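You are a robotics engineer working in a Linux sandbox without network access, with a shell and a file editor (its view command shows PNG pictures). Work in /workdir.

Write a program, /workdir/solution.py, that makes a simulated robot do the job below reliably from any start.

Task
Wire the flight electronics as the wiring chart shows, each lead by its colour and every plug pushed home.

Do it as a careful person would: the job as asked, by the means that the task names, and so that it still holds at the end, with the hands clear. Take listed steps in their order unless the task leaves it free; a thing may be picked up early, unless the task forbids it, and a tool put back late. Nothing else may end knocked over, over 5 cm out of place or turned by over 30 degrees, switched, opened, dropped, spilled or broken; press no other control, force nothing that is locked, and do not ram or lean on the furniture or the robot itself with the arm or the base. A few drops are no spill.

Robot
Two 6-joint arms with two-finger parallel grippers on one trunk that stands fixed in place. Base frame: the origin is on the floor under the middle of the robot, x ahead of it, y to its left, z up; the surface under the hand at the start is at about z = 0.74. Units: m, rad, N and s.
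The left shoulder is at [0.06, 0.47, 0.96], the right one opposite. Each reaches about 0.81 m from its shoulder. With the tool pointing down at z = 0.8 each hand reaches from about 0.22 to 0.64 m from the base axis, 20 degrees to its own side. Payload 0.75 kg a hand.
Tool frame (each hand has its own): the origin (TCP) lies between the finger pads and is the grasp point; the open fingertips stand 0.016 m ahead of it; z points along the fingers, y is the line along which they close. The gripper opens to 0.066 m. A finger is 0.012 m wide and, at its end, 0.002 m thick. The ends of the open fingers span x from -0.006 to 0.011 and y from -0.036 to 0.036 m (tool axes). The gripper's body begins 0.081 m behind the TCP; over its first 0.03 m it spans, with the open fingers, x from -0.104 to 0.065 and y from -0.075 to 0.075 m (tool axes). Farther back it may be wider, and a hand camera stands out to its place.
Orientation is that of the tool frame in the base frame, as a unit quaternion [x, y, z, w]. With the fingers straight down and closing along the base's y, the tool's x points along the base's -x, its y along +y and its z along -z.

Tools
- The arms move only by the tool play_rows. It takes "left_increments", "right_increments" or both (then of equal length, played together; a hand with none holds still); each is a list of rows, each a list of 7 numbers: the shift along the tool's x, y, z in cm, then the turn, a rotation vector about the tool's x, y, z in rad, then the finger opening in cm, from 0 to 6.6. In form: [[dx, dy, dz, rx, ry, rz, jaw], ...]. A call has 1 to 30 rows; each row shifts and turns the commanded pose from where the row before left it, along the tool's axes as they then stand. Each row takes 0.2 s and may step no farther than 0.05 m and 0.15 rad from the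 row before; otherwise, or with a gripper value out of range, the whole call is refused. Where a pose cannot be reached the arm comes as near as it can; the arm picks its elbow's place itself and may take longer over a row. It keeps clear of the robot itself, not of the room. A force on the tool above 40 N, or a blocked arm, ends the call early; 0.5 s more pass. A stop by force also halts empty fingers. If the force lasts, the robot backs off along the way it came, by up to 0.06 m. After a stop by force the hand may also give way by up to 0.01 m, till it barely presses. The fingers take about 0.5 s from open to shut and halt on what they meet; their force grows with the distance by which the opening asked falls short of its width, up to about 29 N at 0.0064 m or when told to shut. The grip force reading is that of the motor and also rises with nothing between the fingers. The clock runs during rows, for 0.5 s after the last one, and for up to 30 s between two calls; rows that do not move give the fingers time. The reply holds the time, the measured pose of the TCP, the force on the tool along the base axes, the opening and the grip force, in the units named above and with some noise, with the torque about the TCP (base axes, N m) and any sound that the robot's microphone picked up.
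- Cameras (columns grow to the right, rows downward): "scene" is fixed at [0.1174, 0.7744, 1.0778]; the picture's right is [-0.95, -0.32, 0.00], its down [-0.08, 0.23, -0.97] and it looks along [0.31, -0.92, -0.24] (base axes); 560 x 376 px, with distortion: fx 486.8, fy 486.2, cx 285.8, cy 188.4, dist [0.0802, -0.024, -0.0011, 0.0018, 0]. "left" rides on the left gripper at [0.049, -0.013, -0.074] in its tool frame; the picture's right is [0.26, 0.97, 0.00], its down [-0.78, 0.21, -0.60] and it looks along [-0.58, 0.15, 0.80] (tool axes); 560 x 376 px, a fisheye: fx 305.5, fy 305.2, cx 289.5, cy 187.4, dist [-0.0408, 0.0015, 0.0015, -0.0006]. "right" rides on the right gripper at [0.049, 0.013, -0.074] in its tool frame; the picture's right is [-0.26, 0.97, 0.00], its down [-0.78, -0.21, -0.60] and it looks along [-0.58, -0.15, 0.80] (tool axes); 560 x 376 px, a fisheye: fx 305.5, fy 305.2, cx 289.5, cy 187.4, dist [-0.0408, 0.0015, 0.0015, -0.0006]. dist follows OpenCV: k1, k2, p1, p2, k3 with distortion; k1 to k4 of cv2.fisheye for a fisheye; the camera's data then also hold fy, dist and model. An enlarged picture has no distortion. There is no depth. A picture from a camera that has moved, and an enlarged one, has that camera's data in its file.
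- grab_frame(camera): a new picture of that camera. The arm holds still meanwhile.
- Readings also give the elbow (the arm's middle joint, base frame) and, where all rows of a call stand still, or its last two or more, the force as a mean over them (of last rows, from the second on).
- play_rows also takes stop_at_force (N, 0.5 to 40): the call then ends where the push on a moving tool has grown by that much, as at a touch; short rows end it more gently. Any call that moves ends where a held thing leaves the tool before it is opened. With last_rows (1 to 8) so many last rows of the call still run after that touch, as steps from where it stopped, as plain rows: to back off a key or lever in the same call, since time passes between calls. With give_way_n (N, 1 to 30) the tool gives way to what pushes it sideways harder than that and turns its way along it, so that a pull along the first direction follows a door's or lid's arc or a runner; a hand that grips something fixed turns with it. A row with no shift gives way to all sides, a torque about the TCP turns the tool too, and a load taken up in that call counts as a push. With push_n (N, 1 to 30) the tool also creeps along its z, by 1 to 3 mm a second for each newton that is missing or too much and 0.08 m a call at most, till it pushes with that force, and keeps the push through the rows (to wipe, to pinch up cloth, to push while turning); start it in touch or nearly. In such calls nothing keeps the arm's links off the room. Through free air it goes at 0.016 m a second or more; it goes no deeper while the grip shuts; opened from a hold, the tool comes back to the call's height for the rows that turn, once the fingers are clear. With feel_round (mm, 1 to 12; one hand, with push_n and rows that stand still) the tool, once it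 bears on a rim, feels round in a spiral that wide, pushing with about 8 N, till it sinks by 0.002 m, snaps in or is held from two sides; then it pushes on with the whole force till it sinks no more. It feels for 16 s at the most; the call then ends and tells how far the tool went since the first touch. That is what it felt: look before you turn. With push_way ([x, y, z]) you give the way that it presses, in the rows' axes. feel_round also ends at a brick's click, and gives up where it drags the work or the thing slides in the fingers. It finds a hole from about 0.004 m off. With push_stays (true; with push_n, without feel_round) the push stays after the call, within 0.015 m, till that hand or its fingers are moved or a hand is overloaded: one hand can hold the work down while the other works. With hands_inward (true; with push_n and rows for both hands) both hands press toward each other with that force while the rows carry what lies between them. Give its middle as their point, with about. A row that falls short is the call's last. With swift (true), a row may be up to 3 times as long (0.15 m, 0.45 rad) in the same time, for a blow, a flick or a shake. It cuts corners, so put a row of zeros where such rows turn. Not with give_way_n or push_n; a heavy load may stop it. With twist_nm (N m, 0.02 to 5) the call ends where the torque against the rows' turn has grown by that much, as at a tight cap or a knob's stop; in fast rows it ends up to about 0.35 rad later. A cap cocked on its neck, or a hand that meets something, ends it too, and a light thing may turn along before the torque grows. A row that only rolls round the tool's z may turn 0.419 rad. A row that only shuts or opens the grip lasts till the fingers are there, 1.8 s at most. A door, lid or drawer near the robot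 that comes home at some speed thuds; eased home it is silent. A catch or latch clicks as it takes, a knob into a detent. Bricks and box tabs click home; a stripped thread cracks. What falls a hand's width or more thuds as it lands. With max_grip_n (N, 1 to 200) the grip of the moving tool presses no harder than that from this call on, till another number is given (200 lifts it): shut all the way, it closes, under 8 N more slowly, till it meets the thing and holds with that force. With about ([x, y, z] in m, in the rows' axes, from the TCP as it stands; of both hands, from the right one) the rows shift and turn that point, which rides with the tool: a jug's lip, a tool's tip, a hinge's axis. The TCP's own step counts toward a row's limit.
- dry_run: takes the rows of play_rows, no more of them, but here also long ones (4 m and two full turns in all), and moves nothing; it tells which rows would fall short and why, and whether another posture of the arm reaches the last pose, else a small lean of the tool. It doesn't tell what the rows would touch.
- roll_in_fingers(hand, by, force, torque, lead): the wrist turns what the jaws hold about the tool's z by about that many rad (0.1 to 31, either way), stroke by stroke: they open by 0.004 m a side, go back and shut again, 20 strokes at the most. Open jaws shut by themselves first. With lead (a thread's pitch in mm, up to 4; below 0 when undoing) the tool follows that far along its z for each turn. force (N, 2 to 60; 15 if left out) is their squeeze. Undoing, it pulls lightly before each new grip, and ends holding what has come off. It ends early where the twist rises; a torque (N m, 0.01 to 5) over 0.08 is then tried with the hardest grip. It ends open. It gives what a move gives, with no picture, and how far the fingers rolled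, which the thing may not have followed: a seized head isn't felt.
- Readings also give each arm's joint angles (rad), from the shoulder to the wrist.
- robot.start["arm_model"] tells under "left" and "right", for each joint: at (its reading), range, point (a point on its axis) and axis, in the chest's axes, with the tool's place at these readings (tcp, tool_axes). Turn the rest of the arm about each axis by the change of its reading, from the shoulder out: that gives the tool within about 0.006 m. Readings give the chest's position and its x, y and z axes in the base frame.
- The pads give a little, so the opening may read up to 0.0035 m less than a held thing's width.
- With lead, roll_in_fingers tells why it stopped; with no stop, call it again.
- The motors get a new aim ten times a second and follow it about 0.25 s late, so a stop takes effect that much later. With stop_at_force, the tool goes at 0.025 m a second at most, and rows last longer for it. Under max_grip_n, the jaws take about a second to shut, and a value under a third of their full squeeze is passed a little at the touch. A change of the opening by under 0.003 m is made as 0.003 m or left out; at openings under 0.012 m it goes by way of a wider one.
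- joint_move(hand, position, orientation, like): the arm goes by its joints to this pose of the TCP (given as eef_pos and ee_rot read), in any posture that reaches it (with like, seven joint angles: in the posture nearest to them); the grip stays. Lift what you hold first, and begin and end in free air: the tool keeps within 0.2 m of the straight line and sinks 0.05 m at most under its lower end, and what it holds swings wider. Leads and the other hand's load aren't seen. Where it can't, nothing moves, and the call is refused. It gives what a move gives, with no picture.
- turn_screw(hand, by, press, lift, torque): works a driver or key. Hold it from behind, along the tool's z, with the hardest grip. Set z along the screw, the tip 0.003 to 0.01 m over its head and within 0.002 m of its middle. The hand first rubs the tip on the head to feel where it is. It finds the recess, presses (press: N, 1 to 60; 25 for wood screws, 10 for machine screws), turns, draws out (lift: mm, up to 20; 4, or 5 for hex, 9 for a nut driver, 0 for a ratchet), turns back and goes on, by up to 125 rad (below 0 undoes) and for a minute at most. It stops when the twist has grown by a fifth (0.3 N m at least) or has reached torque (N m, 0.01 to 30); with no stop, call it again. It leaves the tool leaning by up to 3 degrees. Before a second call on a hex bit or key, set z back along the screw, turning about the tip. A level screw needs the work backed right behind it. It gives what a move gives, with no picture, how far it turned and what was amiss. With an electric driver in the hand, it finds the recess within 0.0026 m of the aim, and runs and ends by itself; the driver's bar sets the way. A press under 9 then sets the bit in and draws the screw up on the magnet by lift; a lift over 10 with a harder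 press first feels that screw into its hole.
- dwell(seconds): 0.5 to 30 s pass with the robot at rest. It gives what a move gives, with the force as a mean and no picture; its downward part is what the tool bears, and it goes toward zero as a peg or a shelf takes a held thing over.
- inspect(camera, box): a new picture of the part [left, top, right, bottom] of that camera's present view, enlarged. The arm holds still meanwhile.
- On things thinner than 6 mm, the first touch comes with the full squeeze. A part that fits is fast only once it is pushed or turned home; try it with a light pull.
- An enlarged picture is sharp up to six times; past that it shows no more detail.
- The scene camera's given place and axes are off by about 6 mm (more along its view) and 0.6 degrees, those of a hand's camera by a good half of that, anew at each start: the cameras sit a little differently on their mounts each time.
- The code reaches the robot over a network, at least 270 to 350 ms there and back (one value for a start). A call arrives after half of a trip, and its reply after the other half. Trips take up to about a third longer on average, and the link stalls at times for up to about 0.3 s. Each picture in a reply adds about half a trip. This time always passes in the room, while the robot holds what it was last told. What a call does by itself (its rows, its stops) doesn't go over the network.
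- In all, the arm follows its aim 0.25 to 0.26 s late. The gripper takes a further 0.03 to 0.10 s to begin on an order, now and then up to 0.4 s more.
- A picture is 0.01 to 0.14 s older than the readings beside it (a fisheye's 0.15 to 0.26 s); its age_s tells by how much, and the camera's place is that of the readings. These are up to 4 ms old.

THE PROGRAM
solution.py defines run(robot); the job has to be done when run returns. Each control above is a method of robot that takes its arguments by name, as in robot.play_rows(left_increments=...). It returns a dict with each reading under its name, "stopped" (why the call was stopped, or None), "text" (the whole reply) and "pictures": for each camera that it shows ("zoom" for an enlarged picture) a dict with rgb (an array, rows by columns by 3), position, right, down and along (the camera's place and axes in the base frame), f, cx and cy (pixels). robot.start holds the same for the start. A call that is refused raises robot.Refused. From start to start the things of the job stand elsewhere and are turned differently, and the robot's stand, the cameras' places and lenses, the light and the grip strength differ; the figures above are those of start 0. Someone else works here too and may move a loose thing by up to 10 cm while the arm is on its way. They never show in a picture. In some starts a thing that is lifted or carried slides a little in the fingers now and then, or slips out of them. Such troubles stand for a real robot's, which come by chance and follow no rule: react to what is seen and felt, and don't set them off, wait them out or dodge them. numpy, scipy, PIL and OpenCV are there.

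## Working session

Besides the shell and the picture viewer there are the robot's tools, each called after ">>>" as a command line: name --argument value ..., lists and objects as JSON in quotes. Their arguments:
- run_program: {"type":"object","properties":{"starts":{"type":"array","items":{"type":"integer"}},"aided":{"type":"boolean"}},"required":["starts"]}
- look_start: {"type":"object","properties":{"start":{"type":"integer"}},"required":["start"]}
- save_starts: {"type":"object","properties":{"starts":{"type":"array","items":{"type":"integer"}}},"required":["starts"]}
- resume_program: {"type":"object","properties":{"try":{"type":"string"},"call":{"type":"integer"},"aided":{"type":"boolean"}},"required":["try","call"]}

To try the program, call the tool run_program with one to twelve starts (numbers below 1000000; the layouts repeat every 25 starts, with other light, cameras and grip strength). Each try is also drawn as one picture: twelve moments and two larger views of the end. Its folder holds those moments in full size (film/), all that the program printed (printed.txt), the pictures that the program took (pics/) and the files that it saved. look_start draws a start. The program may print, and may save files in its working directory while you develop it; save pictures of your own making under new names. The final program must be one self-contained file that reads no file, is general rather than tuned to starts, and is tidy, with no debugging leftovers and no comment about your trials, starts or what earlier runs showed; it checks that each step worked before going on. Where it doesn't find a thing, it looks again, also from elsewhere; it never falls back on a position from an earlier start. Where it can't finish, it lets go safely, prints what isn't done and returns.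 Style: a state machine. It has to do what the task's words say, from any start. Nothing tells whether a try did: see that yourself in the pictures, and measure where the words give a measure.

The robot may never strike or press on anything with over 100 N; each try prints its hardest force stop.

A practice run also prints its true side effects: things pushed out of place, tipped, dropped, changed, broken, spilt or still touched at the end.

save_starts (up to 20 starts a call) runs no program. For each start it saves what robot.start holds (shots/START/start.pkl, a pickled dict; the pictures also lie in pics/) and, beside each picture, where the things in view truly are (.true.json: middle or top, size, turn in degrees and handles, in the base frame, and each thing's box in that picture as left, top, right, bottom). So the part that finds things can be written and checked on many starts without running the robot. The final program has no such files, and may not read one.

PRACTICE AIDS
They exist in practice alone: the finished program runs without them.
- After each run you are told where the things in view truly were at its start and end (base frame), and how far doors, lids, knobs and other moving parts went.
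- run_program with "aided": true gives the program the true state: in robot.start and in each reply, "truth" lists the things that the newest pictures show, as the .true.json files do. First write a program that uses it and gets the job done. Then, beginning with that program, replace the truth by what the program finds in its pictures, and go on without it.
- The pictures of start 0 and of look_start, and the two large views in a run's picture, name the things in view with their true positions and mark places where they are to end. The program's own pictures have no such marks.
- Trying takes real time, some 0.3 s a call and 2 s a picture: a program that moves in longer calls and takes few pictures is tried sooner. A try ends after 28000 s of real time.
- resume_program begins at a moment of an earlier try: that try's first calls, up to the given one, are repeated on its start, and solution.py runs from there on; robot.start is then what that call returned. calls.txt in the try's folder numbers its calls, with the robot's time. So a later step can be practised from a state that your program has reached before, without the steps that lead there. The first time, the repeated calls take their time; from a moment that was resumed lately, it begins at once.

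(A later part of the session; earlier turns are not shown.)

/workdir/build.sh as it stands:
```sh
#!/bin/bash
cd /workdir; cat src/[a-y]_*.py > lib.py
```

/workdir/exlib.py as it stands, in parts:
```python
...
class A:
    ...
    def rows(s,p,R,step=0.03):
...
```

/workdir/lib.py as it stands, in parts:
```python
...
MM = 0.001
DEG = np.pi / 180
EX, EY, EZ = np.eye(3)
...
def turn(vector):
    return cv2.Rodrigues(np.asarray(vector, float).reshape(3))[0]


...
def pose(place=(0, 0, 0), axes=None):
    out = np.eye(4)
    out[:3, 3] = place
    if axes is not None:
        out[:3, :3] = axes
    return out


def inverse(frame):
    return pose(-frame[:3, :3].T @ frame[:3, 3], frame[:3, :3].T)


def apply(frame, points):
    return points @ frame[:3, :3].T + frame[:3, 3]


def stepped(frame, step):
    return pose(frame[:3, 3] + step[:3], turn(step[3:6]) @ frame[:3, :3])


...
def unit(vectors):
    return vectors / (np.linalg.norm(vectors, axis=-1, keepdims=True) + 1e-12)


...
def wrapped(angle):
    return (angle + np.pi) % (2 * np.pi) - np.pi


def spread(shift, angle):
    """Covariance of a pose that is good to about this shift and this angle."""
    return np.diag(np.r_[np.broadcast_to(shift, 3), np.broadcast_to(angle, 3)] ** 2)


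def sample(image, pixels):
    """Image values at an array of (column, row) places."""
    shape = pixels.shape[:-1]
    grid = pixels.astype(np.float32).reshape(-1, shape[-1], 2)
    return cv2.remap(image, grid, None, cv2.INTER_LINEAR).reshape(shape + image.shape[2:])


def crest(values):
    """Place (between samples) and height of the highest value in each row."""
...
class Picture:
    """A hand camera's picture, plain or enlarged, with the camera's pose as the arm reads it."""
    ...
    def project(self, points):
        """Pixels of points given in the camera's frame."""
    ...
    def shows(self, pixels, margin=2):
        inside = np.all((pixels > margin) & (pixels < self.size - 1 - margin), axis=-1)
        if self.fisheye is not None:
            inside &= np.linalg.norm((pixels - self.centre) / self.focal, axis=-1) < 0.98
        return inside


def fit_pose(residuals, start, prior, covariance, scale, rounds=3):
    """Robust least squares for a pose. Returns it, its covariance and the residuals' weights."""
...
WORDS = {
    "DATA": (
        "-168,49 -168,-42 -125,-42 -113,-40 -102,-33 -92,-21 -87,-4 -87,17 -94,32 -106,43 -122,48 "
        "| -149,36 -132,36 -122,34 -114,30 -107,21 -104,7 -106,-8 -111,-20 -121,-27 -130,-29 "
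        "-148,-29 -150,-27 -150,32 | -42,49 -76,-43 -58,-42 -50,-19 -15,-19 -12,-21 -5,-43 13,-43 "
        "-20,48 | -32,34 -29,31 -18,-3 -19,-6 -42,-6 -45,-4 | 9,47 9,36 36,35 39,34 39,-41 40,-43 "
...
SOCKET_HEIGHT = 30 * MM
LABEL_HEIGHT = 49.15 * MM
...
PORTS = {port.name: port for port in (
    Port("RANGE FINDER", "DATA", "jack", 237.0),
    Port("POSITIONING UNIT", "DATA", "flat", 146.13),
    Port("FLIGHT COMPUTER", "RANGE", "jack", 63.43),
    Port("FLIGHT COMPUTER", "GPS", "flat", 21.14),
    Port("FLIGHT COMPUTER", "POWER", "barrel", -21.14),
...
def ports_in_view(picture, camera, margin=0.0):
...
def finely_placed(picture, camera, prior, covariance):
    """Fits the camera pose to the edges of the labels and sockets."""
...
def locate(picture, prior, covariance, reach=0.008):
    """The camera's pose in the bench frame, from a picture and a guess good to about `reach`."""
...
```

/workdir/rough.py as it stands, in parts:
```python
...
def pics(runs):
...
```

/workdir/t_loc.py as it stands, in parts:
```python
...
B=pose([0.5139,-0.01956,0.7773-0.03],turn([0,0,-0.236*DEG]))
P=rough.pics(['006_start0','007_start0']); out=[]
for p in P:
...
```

View /workdir/tmp/a.png

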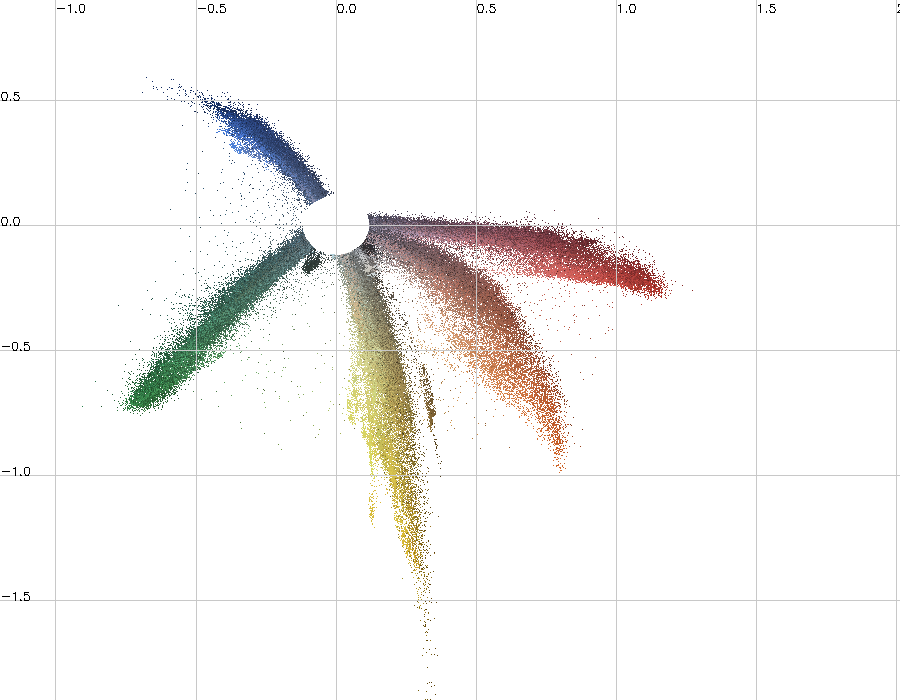

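```bash
cd /workdir; cat > src/d_plug.py <<'E'
# ---------------------------------------------------------------------------------------------
# Plugs. Plug frame: origin in the middle of the shoulder, x along the nose, z up as it lies.
# ---------------------------------------------------------------------------------------------

CORD_RADIUS = 2.0 * MM


class Shape:
    """A kind of plug, in mm: a round or flat body with a boot behind it and a nose in front."""

    def __init__(self, length, width, height, is_round, nose, rounding, boot):
        self.length, self.width, self.height = length * MM, width * MM, height * MM
        self.is_round, self.nose = is_round, nose * MM
        self.boot_length = boot[0] * MM
        self.back = -(self.length + self.boot_length)
        self.body = self.rounded_body(rounding * MM)
        self.boot = np.vstack([self.ring(-self.length, boot[1] * MM), self.ring(self.back, boot[2] * MM)])
        self.cord = np.vstack([self.ring(self.back, 1.15 * CORD_RADIUS),
                               self.ring(self.back - 8 * MM, 1.5 * CORD_RADIUS)])

    @staticmethod
    def ring(x, radius):
        angles = np.arange(32) * np.pi / 16
        return np.c_[np.full(32, x), radius * np.cos(angles), radius * np.sin(angles)]

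    def rounded_body(self, rounding):
        arc = np.linspace(0, np.pi / 2, 4)
        if self.is_round:
            return np.vstack([self.ring(-self.length / 2 + end * (self.length / 2 - rounding * (1 - np.sin(a))),
                                        self.width / 2 - rounding * (1 - np.cos(a)))
                              for end in (-1, 1) for a in arc])
        octant = np.array([[np.cos(a) * np.cos(b), np.cos(a) * np.sin(b), np.sin(a)] for a in arc for b in arc])
        core = np.array([self.length, self.width, self.height]) / 2 - rounding
        signs = np.array([[a, b, c] for a in (-1, 1) for b in (-1, 1) for c in (-1, 1)])
        return (signs[:, None] * (core + rounding * octant)).reshape(-1, 3) - [self.length / 2, 0, 0]


SHAPES = {"jack": Shape(28, 11, 11, True, 12, 1.0, (12, 3.8, 2.8)),
          "barrel": Shape(28, 12, 12, True, 9, 1.0, (12, 4.0, 2.8)),
          "flat": Shape(26, 17, 10, False, 9, 1.2, (12, 4.0, 2.8)),
          "square": Shape(28, 17, 13, False, 11, 1.2, (12, 4.0, 2.8)),
          "video": Shape(28, 20, 11, False, 9, 1.2, (12, 4.0, 2.8))}

# Each lead: its kind of plug, and its hue and least saturation against the mat.
LEADS = {"green": ("jack", -135, 32, 0.35), "blue": ("flat", 130, 35, 0.22),
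         "red": ("barrel", -9, 19, 0.45), "orange": ("barrel", -45, 18, 0.45),
         "yellow": ("square", -80, 18, 0.45), "white": ("video", None, None, None)}


def shape_of(colour):
    return SHAPES[LEADS[colour][0]]


def ramp(values, middle, width):
    return np.clip((values - middle) / width + 0.5, 0, 1)


def chroma_of(rgb):
    logs = np.log(rgb + 8)
    return np.stack([logs[..., 0] - logs[..., 1], logs[..., 2] - logs[..., 1]], axis=-1), logs.mean(axis=-1)


def mat_colour(picture):
    """Chroma and brightness of the pale blue mat, which fills the upper part of the pictures."""
    chroma, level = chroma_of(cv2.blur(picture.rgb, (5, 5))[:picture.size[1] * 6 // 10:4, ::4].reshape(-1, 3))
    blueness = chroma[:, 1] - chroma[:, 0]
    pale_blue = (blueness > 0.08) & (blueness < 0.62) & (np.abs(chroma.sum(axis=1) - 0.06) < 0.2) & (level > 4.0)
    if pale_blue.sum() < 50:
        return np.array([-0.13, 0.2]), np.log(130)
    return np.median(chroma[pale_blue], axis=0), np.median(level[pale_blue])


def likeness(rgb, colour, mat):
    """How much these pixels look like a lead of that colour, from 0 to 1."""
    chroma, level = chroma_of(rgb)
    chroma = chroma - mat[0]
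    _, hue, leeway, least = LEADS[colour]
    saturation = np.linalg.norm(chroma, axis=-1)
    if hue is None:
        blueness = mat[0][1] - mat[0][0]
        paler = (chroma[..., 0] - chroma[..., 1]) / max(blueness, 0.15)
        neutral = ramp(-saturation, -(blueness + 0.12), 0.12) * ramp(-np.abs(chroma.sum(axis=-1) + 0.06), -0.22, 0.1)
        return ramp(paler, 0.45, 0.4) * neutral * ramp(level - mat[1], -0.2, 0.3)
    off_hue = np.abs(wrapped(np.arctan2(chroma[..., 1], chroma[..., 0]) - hue * DEG)) / DEG
    return ramp(saturation, least, 0.8 * least) * ramp(-off_hue, -leeway, 10)


def silhouette(picture, shape, plug, count=150):
    """Points of the outline of a plug's body and boot, its pose given in the camera's frame.

    Each point lies between two corners of the model. Returns their numbers, its share of the way
    between them and the outward normals in the picture.
    """
    corners = np.vstack([shape.body, shape.boot, shape.cord])
    pixels = picture.project(apply(plug, corners))
    starts = np.cumsum([0, len(shape.body), len(shape.boot), len(shape.cord)])
    hulls = [first + cv2.convexHull(pixels[first:last].astype(np.float32), returnPoints=False)[:, 0]
             for first, last in zip(starts, starts[1:])]
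    lengths = [np.linalg.norm(pixels[np.roll(hull, -1)] - pixels[hull], axis=1) for hull in hulls]
    spacing = max((lengths[0].sum() + lengths[1].sum()) / count, 1.5)
    found = []
    for part in (0, 1):
        hull, ends = hulls[part], np.cumsum(lengths[part])
        marks = np.arange(spacing / 2, ends[-1], spacing)
        side = np.searchsorted(ends, marks)
        first, second = hull[side], np.roll(hull, -1)[side]
        share = 1 - (ends[side] - marks) / lengths[part][side]
        run = pixels[second] - pixels[first]
        places = pixels[first] + share[:, None] * run
        normals = unit(run[:, ::-1] * [1, -1])
        normals *= np.sign(((places - pixels[hull].mean(axis=0)) * normals).sum(axis=1))[:, None]
        others = [pixels[other].astype(np.float32) for k, other in enumerate(hulls) if k != part]
        free = [all(cv2.pointPolygonTest(other, tuple(map(float, place)), True) < -0.4 * spacing for other in others)
                for place in places]
        found.append((first[free], second[free], share[free], normals[free]))
    return [np.concatenate(column) for column in zip(*found)]


def on_model(shape, first, second, share):
    corners = np.vstack([shape.body, shape.boot])
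    return corners[first] + share[:, None] * (corners[second] - corners[first])


def colour_edges(picture, colour, middle, normals, reach, mat):
    """Along each normal, where that colour ends; and whether it clearly does."""
    stride = max(reach / 6, 0.6)
    lines = middle[:, None] + (stride * np.arange(-11, 12))[:, None] * normals[:, None]
    rgb = sample(picture.rgb, lines)
    sums = np.cumsum(np.c_[np.zeros(len(rgb)), likeness(rgb, colour, mat)], axis=1)
    at = np.arange(5, 18)
    steps = ((sums[:, at - 1] - sums[:, at - 5]) - (sums[:, at + 6] - sums[:, at + 2])) / 4
    change = np.linalg.norm(np.sqrt(rgb[:, at + 1] + 6) - np.sqrt(rgb[:, at - 1] + 6), axis=-1)
    clear = steps.max(axis=1, keepdims=True)
    best = np.argmax(change * (steps > 0.7 * clear) * (0.5 + steps), axis=1)
    near = np.abs(np.arange(13) - best[:, None]) <= 1
    place, height = crest(np.where(near, change, 0))
    found = picture.shows(lines).all(axis=1) & (clear[:, 0] > 0.4) & (height > 0)
    return middle + ((place - 6) * stride)[:, None] * normals, found


def fit_plug(picture, colour, camera, prior, covariance, reaches=(2.5, 1.6, 1.0, 0.6, 0.45)):
    """Fits a plug's pose to its outline; camera and plug are given in one frame.

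    Returns the pose, its covariance and the share of the outline that matches.
    """
    shape, view, mat = shape_of(colour), inverse(camera), mat_colour(picture)
    plug, fitted = prior, covariance
    for reach in reaches:
        first, second, share, normals = silhouette(picture, shape, view @ plug)
        points = on_model(shape, first, second, share)
        gain = picture.focal[0] * MM / np.linalg.norm(apply(view @ plug, points).mean(axis=0))
        middle = picture.project(apply(view @ plug, points))
        edges, found = colour_edges(picture, colour, middle, normals, reach * gain, mat)
        if found.sum() < 12:
            return prior, covariance, 0.0
        sigma = np.hypot(0.5, 0.1 * gain)

        def residuals(frame):
            offsets = picture.project(apply(view @ frame, points[found])) - edges[found]
            return (offsets * normals[found]).sum(axis=1) / sigma

        plug, fitted, _ = fit_pose(residuals, plug, prior, covariance, max(2.2, reach * gain / sigma * 0.6), 2)
    return plug, fitted, float((np.abs(residuals(plug)) < 2).sum() / len(points))


E
./build.sh
cat > viz.py <<'E'
from lib import *
def draw_plug(im,pic,colour,camera,plug,col=(255,0,255),edges=True):
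    sh=shape_of(colour); V=inverse(camera)@plug
    a,b,s,n=silhouette(pic,sh,V); m=pic.project(apply(V,on_model(sh,a,b,s)))
    gain=pic.focal[0]*MM/np.linalg.norm(V[:3,3])
    e,f=colour_edges(pic,colour,m,n,0.6*gain,mat_colour(pic))
    for p in m: cv2.circle(im,tuple(np.round(p*8).astype(int).tolist()),8,col,-1,cv2.LINE_AA,3)
    if edges:
        for p in e[f]: cv2.circle(im,tuple(np.round(p*8).astype(int).tolist()),10,(0,255,255),-1,cv2.LINE_AA,3)
    for q in ([0,0,0],[sh.nose,0,0]):
        cv2.drawMarker(im,tuple(np.round(pic.project(apply(V,np.array([q])))[0]).astype(int).tolist()),(0,0,255),cv2.MARKER_CROSS,10)
def draw_ports(im,pic,camera):
    for p in PORTS.values():
        loc=apply(inverse(camera),p.points)
        if loc[:,2].min()<0.01: continue
        for q in pic.project(loc):
            if 0<=q[0]<im.shape[1] and 0<=q[1]<im.shape[0]: im[int(q[1]+.5)%im.shape[0],int(q[0]+.5)%im.shape[1]]=(0,255,0)
def bgr(pic): return np.ascontiguousarray(pic.rgb[:,:,::-1].astype(np.uint8))
def sheet(ims,cols,w,fn='tmp/a.png'):
    T=[cv2.resize(i,None,fx=w/i.shape[1],fy=w/i.shape[1],interpolation=cv2.INTER_AREA) for i in ims]; rows=[]
    for i in range(0,len(T),cols):
        r=T[i:i+cols]; c=np.zeros((max(t.shape[0] for t in r),w*cols,3),np.uint8)
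        for j,t in enumerate(r): c[:t.shape[0],j*w:j*w+t.shape[1]]=t[:,:w]
        rows.append(c)
    cv2.imwrite(fn,np.vstack(rows))
E
cat > calib.py <<'E'
from lib import *
import lib, rough, pickle, sys
from viz import *
np.set_printoptions(suppress=True,precision=2,linewidth=170)
B0=pose([0.5139,-0.01956,0.7443],turn([0,0,-0.236*DEG]))
P=rough.pics(['006_start0','007_start0','009_start0'])
G=[]
for p in P:
    if not p['zoom']: G.append(dict(pics=[],id=p['id'],hand=p['hand']))
    G[-1]['pics'].append(Picture(p))
for g in G:
    E=np.array([0,0,0,0,-2.5*DEG,0]) if g['hand']=='right' else np.zeros(6)
    f=locate(g['pics'][0],stepped(inverse(B0)@g['pics'][0].read,E),spread(0.005,2*DEG),0.012); s=f.support
    f=finely_placed(g['pics'][-1],f.camera,f.camera,f.covariance*4); g['cam']=f.camera; g['ok']=s+f.support>1.2
G=[g for g in G if g['ok']]; print(len(G))
TR=[('green',.448,.123,3),('green',.451,.067,3),('blue',.452,.275,15),('blue',.466,.221,15),('red',.419,-.157,7),('red',.426,-.213,7),('yellow',.414,-.016,18),('yellow',.431,-.069,18),('orange',.401,-.378,11),('orange',.412,-.433,11),('white',.434,-.279,18),('white',.451,-.332,18)]
TOT={'green':52,'blue':47,'red':48,'orange':48,'yellow':51,'white':48}
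kinds=list(SHAPES); SP={'jack':[28,11,11,1,12,3.8,2.8],'barrel':[28,12,12,1,12,4,2.8],'flat':[26,17,10,1.2,12,4,2.8],'square':[28,17,13,1.2,12,4,2.8],'video':[28,20,11,1.2,12,4,2.8]}
def mk(k,v):
    rd=k in('jack','barrel'); return Shape(v[0],v[1],v[1] if rd else v[2],rd,10,v[3],v[4:7])
names=list(PORTS); base={n:PORTS[n].points.copy() for n in names}; y0={n:PORTS[n].place[1] for n in names}
# unknowns
X=dict(shape=np.array([SP[k] for k in kinds],float), plug=np.zeros((12,5)), porty=np.zeros(12), box=np.zeros(5), lab=np.zeros((8,4)), grow=np.zeros(3))
for i,(c,x,y,yaw) in enumerate(TR):
    d=np.array([np.cos(yaw*DEG),np.sin(yaw*DEG),0]); q=apply(inverse(B0),np.array([x,y,0])+d*0.014); X['plug'][i,:3]=q[0]*1000,q[1]*1000,yaw+.24
words=list(WORDS)
def port_pts(X,n):
    p=PORTS[n]; q=base[n].copy(); lab=~p.on_socket; L=X['lab'][words.index(p.word)]
    kz,dl,hs,proud,shear=X['box']
    u=q[:,1]-y0[n]; v=q[:,2]-np.where(lab,LABEL0,SOCK0)
    q[:,1]=y0[n]+X['porty'][names.index(n)]*MM+u*np.where(lab,1+L[0]/100,1)+lab*L[1]*MM+lab*v*shear/100
    q[:,2]=np.where(lab,LABEL0+(dl+L[3])*MM,SOCK0)+hs*MM+v*np.where(lab,1+(kz+L[2])/100,1)
    q[:,0]=-proud*MM*p.on_socket
    return q
LABEL0,SOCK0=LABEL_HEIGHT,SOCKET_HEIGHT
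def plug_pose(X,i):
    k=kinds.index(LEADS[TR[i][0]][0]); v=X['plug'][i]; h=X['shape'][k][1 if k<2 else 2]
    return pose([v[0]*MM,v[1]*MM,(h/2+v[3])*MM],turn([0,0,v[2]*DEG])@turn([0,v[4]*DEG,0]))
def shapes(X): return {k:mk(k,X['shape'][i]) for i,k in enumerate(kinds)}
def observe(X,reach):
    SH=shapes(X); obs=[]
    for gi,g in enumerate(G):
        V=inverse(g['cam'])
        for pic in g['pics']:
            if pic.fisheye is not None and False: continue
            for p in ports_in_view(pic,g['cam']):
                pts=port_pts(X,p.name); nr=p.normals; m=pic.project(apply(V,pts)); ah=pic.project(apply(V,pts+MM*np.cross(EX,nr)))-m; ac=unit(ah[:,::-1]*[1,-1])
                gain=((pic.project(apply(V,pts+MM*nr))-m)*ac).sum(1); ac=ac*np.sign(gain)[:,None]; gain=abs(gain)
                if np.median(gain)<2.5: continue
                st=np.maximum(gain*min(reach,.6),1.5)/4; ln=m[:,None]+(st[:,None]*np.arange(-6,7))[...,None]*ac[:,None]; pr=sample(pic.grey,ln); at,h=crest(pr[:,2:]-pr[:,:-2])
                f=pic.shows(ln).all(1)&(h/st*np.sqrt(gain)>0.6)
                if f.mean()<0.4: continue
                obs.append(('port',gi,pic,p.name,f,(m+((at-5)*st)[:,None]*ac)[f],ac[f],np.hypot(.3,.04*gain[f])))
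            mat=mat_colour(pic)
            for i,t in enumerate(TR):
                Vp=V@plug_pose(X,i); sh=SH[LEADS[t[0]][0]]
                if Vp[2,3]<0.03 or not pic.shows(pic.project(apply(Vp,np.array([-.015,0,0])))): continue
                gain=pic.focal[0]*MM/np.linalg.norm(Vp[:3,3])
                if gain<2.5: continue
                a,b,s,n=silhouette(pic,sh,Vp); m=pic.project(apply(Vp,on_model(sh,a,b,s))); e,f=colour_edges(pic,t[0],m,n,reach*gain,mat)
                if f.mean()<0.4: continue
                obs.append(('plug',gi,pic,i,(a[f],b[f],s[f]),e[f],n[f],np.hypot(.4,.05*gain)))
    return obs
def res(o,X,SH,cam):
    if o[0]=='port': pts=port_pts(X,o[3])[o[4]]; gr=np.where(PORTS[o[3]].on_socket[o[4]],X['grow'][1],X['grow'][0])
    else: pts=apply(plug_pose(X,o[3]),on_model(SH[LEADS[TR[o[3]][0]][0]],*o[4])); gr=X['grow'][2]
    return (((o[2].project(apply(inverse(cam),pts))-o[5])*o[6]).sum(1)+gr)/o[7]
keys=[(k,idx) for k in X for idx in np.ndindex(X[k].shape)]; X0={k:v.copy() for k,v in X.items()}
SIG=dict(shape=np.ones((5,7))*2,plug=np.ones((12,5))*[10,10,10,.02,.1],porty=np.ones(12)*3,box=np.array([5,2,5,.5,1]),lab=np.ones((8,4))*[.5,.1,.5,.1],grow=np.ones(3)); SIG['porty'][[2,5]]=0.001
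def deps(o,key):
    k,idx=key
    if o[0]=='port': return k=='box' or (k=='grow' and idx[0]<2) or (k=='porty' and idx[0]==names.index(o[3])) or (k=='lab' and idx[0]==words.index(PORTS[o[3]].word))
    return (k=='plug' and idx[0]==o[3]) or (k=='grow' and idx[0]==2) or (k=='shape' and kinds[idx[0]]==LEADS[TR[o[3]][0]][0])
for it,reach in enumerate([5,4,3,2.5,2,1.5,1,.7,.5,.5,.4,.4]):
    obs=observe(X,reach); n=len(keys)+6*len(G); H=np.zeros((n,n)); b=np.zeros(n); SH=shapes(X); PX={}
    for j,(k,idx) in enumerate(keys):
        Y={a:v.copy() for a,v in X.items()}; Y[k][idx]+=1e-3; PX[j]=(Y,shapes(Y) if k=='shape' else SH)
        s=SIG[k][idx]*(0.02 if it<3 and k in('shape','porty','lab','grow') else 1); H[j,j]+=1/s**2; b[j]+=(X[k][idx]-X0[k][idx])/s**2
    R={'port':[],'plug':[]}
    for o in obs:
        cam=G[o[1]]['cam']; r=res(o,X,SH,cam); js=[j for j,k in enumerate(keys) if deps(o,k)]
        Jm=[(res(o,*PX[j],cam)-r)/1e-3 for j in js]+[(res(o,X,SH,stepped(cam,s))-r)/1e-6 for s in np.eye(6)*1e-6]; Jm=np.array(Jm).T; js=js+list(range(len(keys)+6*o[1],len(keys)+6*o[1]+6))
        w=1/(1+(r/(max(2,reach*8 if o[0]=='plug' and reach>.6 else 2)))**2)**2; H[np.ix_(js,js)]+=Jm.T@(Jm*w[:,None]); b[js]+=Jm.T@(w*r); R[o[0]].append(r)
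    H[len(keys):,len(keys):]+=np.eye(6*len(G))*1e4
    d=-np.linalg.solve(H,b)
    for j,(k,idx) in enumerate(keys): X[k][idx]+=d[j]
    for gi,g in enumerate(G): g['cam']=stepped(g['cam'],d[len(keys)+6*gi:][:6])
    print(it,{k:(len(v),np.median(abs(np.concatenate(v))).round(2)) for k,v in R.items()},X['box'],X['grow'])
for k in ('shape','porty','lab'): print(k,X[k])
print('y',np.array([y0[n]*1000 for n in names])+X['porty'])
# similarity to truth
A=[];T=[]
for i,t in enumerate(TR):
    v=X['shape'][kinds.index(LEADS[t[0]][0])]; c=apply(plug_pose(X,i),np.array([(TOT[t[0]]/2-v[0]-v[4])*MM,0,0]))
    if t[0]!='white' and any(o[0]=='plug' and o[3]==i for o in obs): A.append(c[0]+1j*c[1]); T.append(t[1]+1j*t[2])
A=np.array(A);T=np.array(T); s=np.linalg.lstsq(np.c_[A,A*0+1],T,rcond=None)[0]; print('scale',abs(s[0]),'yaw',np.angle(s[0])/DEG,'origin',s[1],'res',(s[0]*A+s[1]-T)*1000); print(X['plug'])
pickle.dump(([(g['id'],g['hand'],g['cam'],g['pics'][0].read) for g in G],X),open('calib.pkl','wb'))
lib.SHAPES.update(shapes(X)); ims=[]
for g in G:
    if len(g['pics'])==3:
        pic=g['pics'][1]; im=bgr(pic)
        for i,t in enumerate(TR):
            if (inverse(g['cam'])@plug_pose(X,i))[2,3]>0.03: draw_plug(im,pic,t[0],g['cam'],plug_pose(X,i))
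        ims.append(im)
sheet(ims[::2],5,330)
E
time python3 calib.py
```

```text
67
0 {'port': (87, np.float64(0.68)), 'plug': (27, np.float64(21.72))} [ 0.8  -0.14  1.63  0.31  0.12] [-0.15 -0.08  0.27]
1 {'port': (87, np.float64(0.38)), 'plug': (37, np.float64(4.97))} [ 1.14 -0.18  1.61  0.46  0.19] [-0.18 -0.08  0.09]
2 {'port': (87, np.float64(0.38)), 'plug': (39, np.float64(0.98))} [ 1.21 -0.2   1.41  0.5   0.23] [-0.19 -0.08 -0.  ]
3 {'port': (86, np.float64(0.38)), 'plug': (40, np.float64(0.73))} [ 1.41 -0.17  2.38  0.49  0.25] [-0.19 -0.06 -0.17]
4 {'port': (86, np.float64(0.37)), 'plug': (36, np.float64(0.67))} [ 1.45 -0.16  2.73  0.49  0.27] [-0.19 -0.06 -0.24]
5 {'port': (86, np.float64(0.36)), 'plug': (37, np.float64(0.69))} [ 1.52 -0.16  2.9   0.5   0.28] [-0.19 -0.05 -0.21]
6 {'port': (86, np.float64(0.36)), 'plug': (37, np.float64(0.6))} [ 1.57 -0.15  2.91  0.5   0.29] [-0.19 -0.05 -0.2 ]
7 {'port': (86, np.float64(0.36)), 'plug': (37, np.float64(0.58))} [ 1.59 -0.15  2.87  0.5   0.3 ] [-0.19 -0.04 -0.22]
8 {'port': (85, np.float64(0.39)), 'plug': (39, np.float64(0.58))} [ 1.6  -0.15  2.77  0.51  0.3 ] [-0.2  -0.04 -0.16]
9 {'port': (86, np.float64(0.4)), 'plug': (40, np.float64(0.51))} [ 1.61 -0.15  2.79  0.51  0.3 ] [-0.2  -0.04 -0.14]
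10 {'port': (85, np.float64(0.43)), 'plug': (40, np.float64(0.43))} [ 1.61 -0.14  2.81  0.51  0.29] [-0.21 -0.05 -0.12]
11 {'port': (85, np.float64(0.43)), 'plug': (40, np.float64(0.43))} [ 1.61 -0.14  2.79  0.5   0.3 ] [-0.21 -0.05 -0.11]
shape [[28.69 11.27 11.    0.52 11.99  4.08  2.7 ]
 [28.18 12.21 12.    0.58 12.04  4.11  2.66]
 [28.59 17.35 10.29  1.4  11.97  4.05  2.56]
 [27.81 17.17 13.23  1.53 11.96  4.06  2.53]
 [31.73 19.55 13.38  3.47 12.38  3.99  2.42]]
porty [ 0.16  0.6   0.   -0.04  0.   -0.    0.77  0.72  0.3   0.11 -0.1  -0.45]
lab [[ 1.56  0.06  0.82  0.19]
 [ 0.01  0.04  0.37 -0.07]
 [ 0.03  0.06  0.12 -0.03]
 [ 0.32  0.04  0.08  0.03]
 [ 0.31  0.03 -0.52 -0.01]
 [ 0.18  0.02  0.   -0.05]
 [ 0.14 -0.02 -0.77 -0.03]
 [ 0.66 -0.03 -0.08 -0.04]]
y [ 237.16  146.73   63.43   21.1   -21.14  -63.43 -138.   -182.16 -257.73 -301.02 -344.34 -431.9 ]
scale 1.0021596612195243 yaw 0.06875419904378148 origin (0.5138340202134228-0.017142723763226397j) res [ 0.05-0.22j -0.44-1.6j   0.16+0.21j  2.56-2.66j -0.85+1.96j -0.51+1.29j -0.25+0.74j -0.73+0.28j]
[[ -50.82  140.38    2.68    0.01    0.01]
 [ -48.38   83.13    2.71   -0.     -0.12]
 [ -49.6   297.98   15.24    0.      0.  ]
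 [ -30.78  242.23   14.71    0.      0.06]
 [ -80.44 -136.07    7.24    0.      0.  ]
 [ -69.22 -196.07    6.78    0.      0.02]
 [ -86.88    7.61   17.93    0.     -0.02]
 [ -69.69  -45.8    18.65   -0.      0.02]
 [ -97.35 -356.08   11.11    0.      0.  ]
 [ -86.97 -411.16   12.08   -0.     -0.  ]
 [ -64.58 -260.34   18.42   -0.     -0.01]
 [ -48.88 -314.37   18.71   -0.      0.03]]
real	0m18.382s
user	0m17.334s
sys	0m1.168s
```

View /workdir/tmp/a.png

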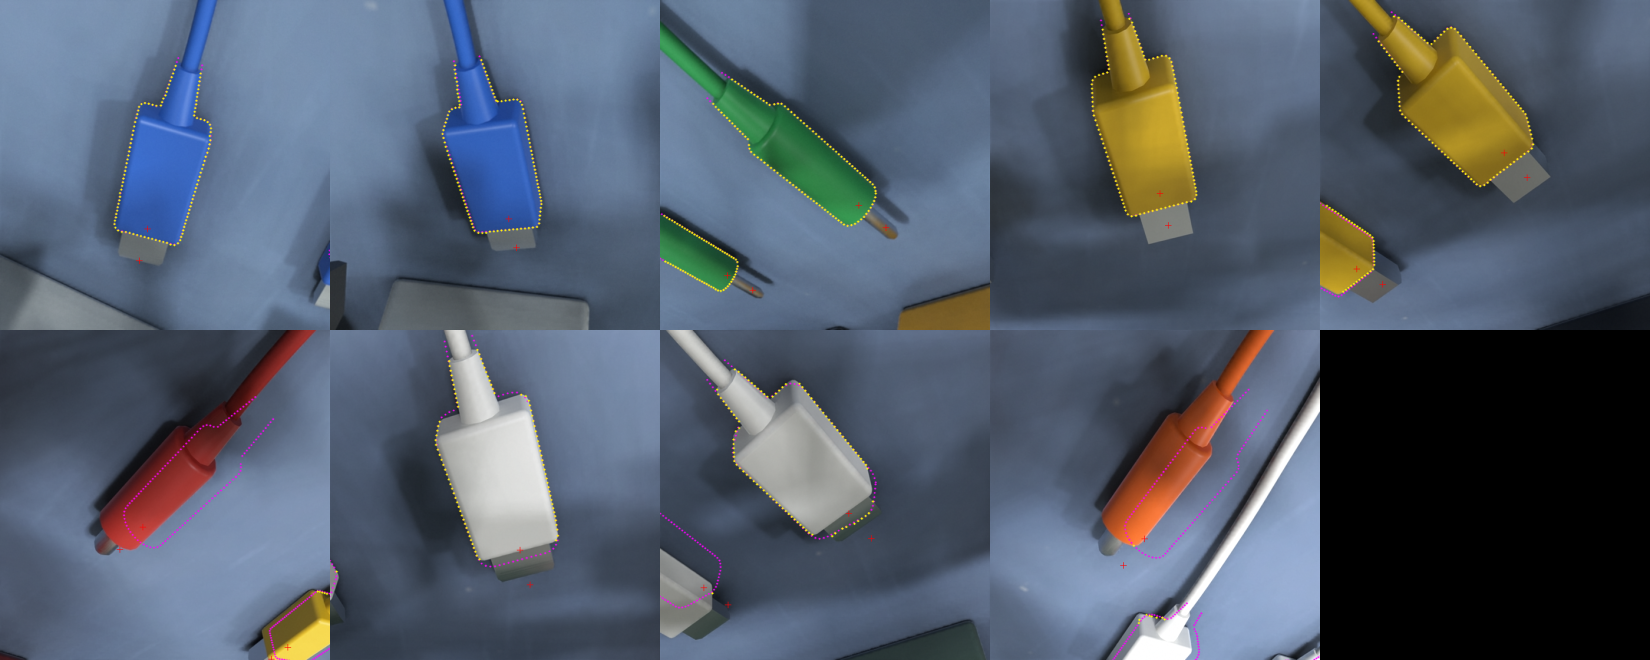

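```bash
cd /workdir && ls && wc -l src/*.py *.py
```

```text
boot.pkl
boot.py
build.sh
calib.pkl
calib.py
exlib.py
geo.py
glyphs.py
kin.py
lib.py
loc67.pkl
mg.py
mkwords.py
mont.py
mont2.py
pics
plot.py
rough.py
runs
shots
solution.py
src
start0
sysid.py
t_col.py
t_loc.py
tmp
viz.py
words.pkl
  138 src/a_geom.py
   67 src/b_words.py
  197 src/c_bench.py
  165 src/d_plug.py
  126 boot.py
  105 calib.py
   55 exlib.py
   17 geo.py
   34 glyphs.py
   43 kin.py
  567 lib.py
   15 mg.py
   40 mkwords.py
    8 mont.py
   18 mont2.py
   14 plot.py
   22 rough.py
   76 solution.py
   20 sysid.py
   19 t_col.py
   15 t_loc.py
   25 viz.py
 1786 total
```

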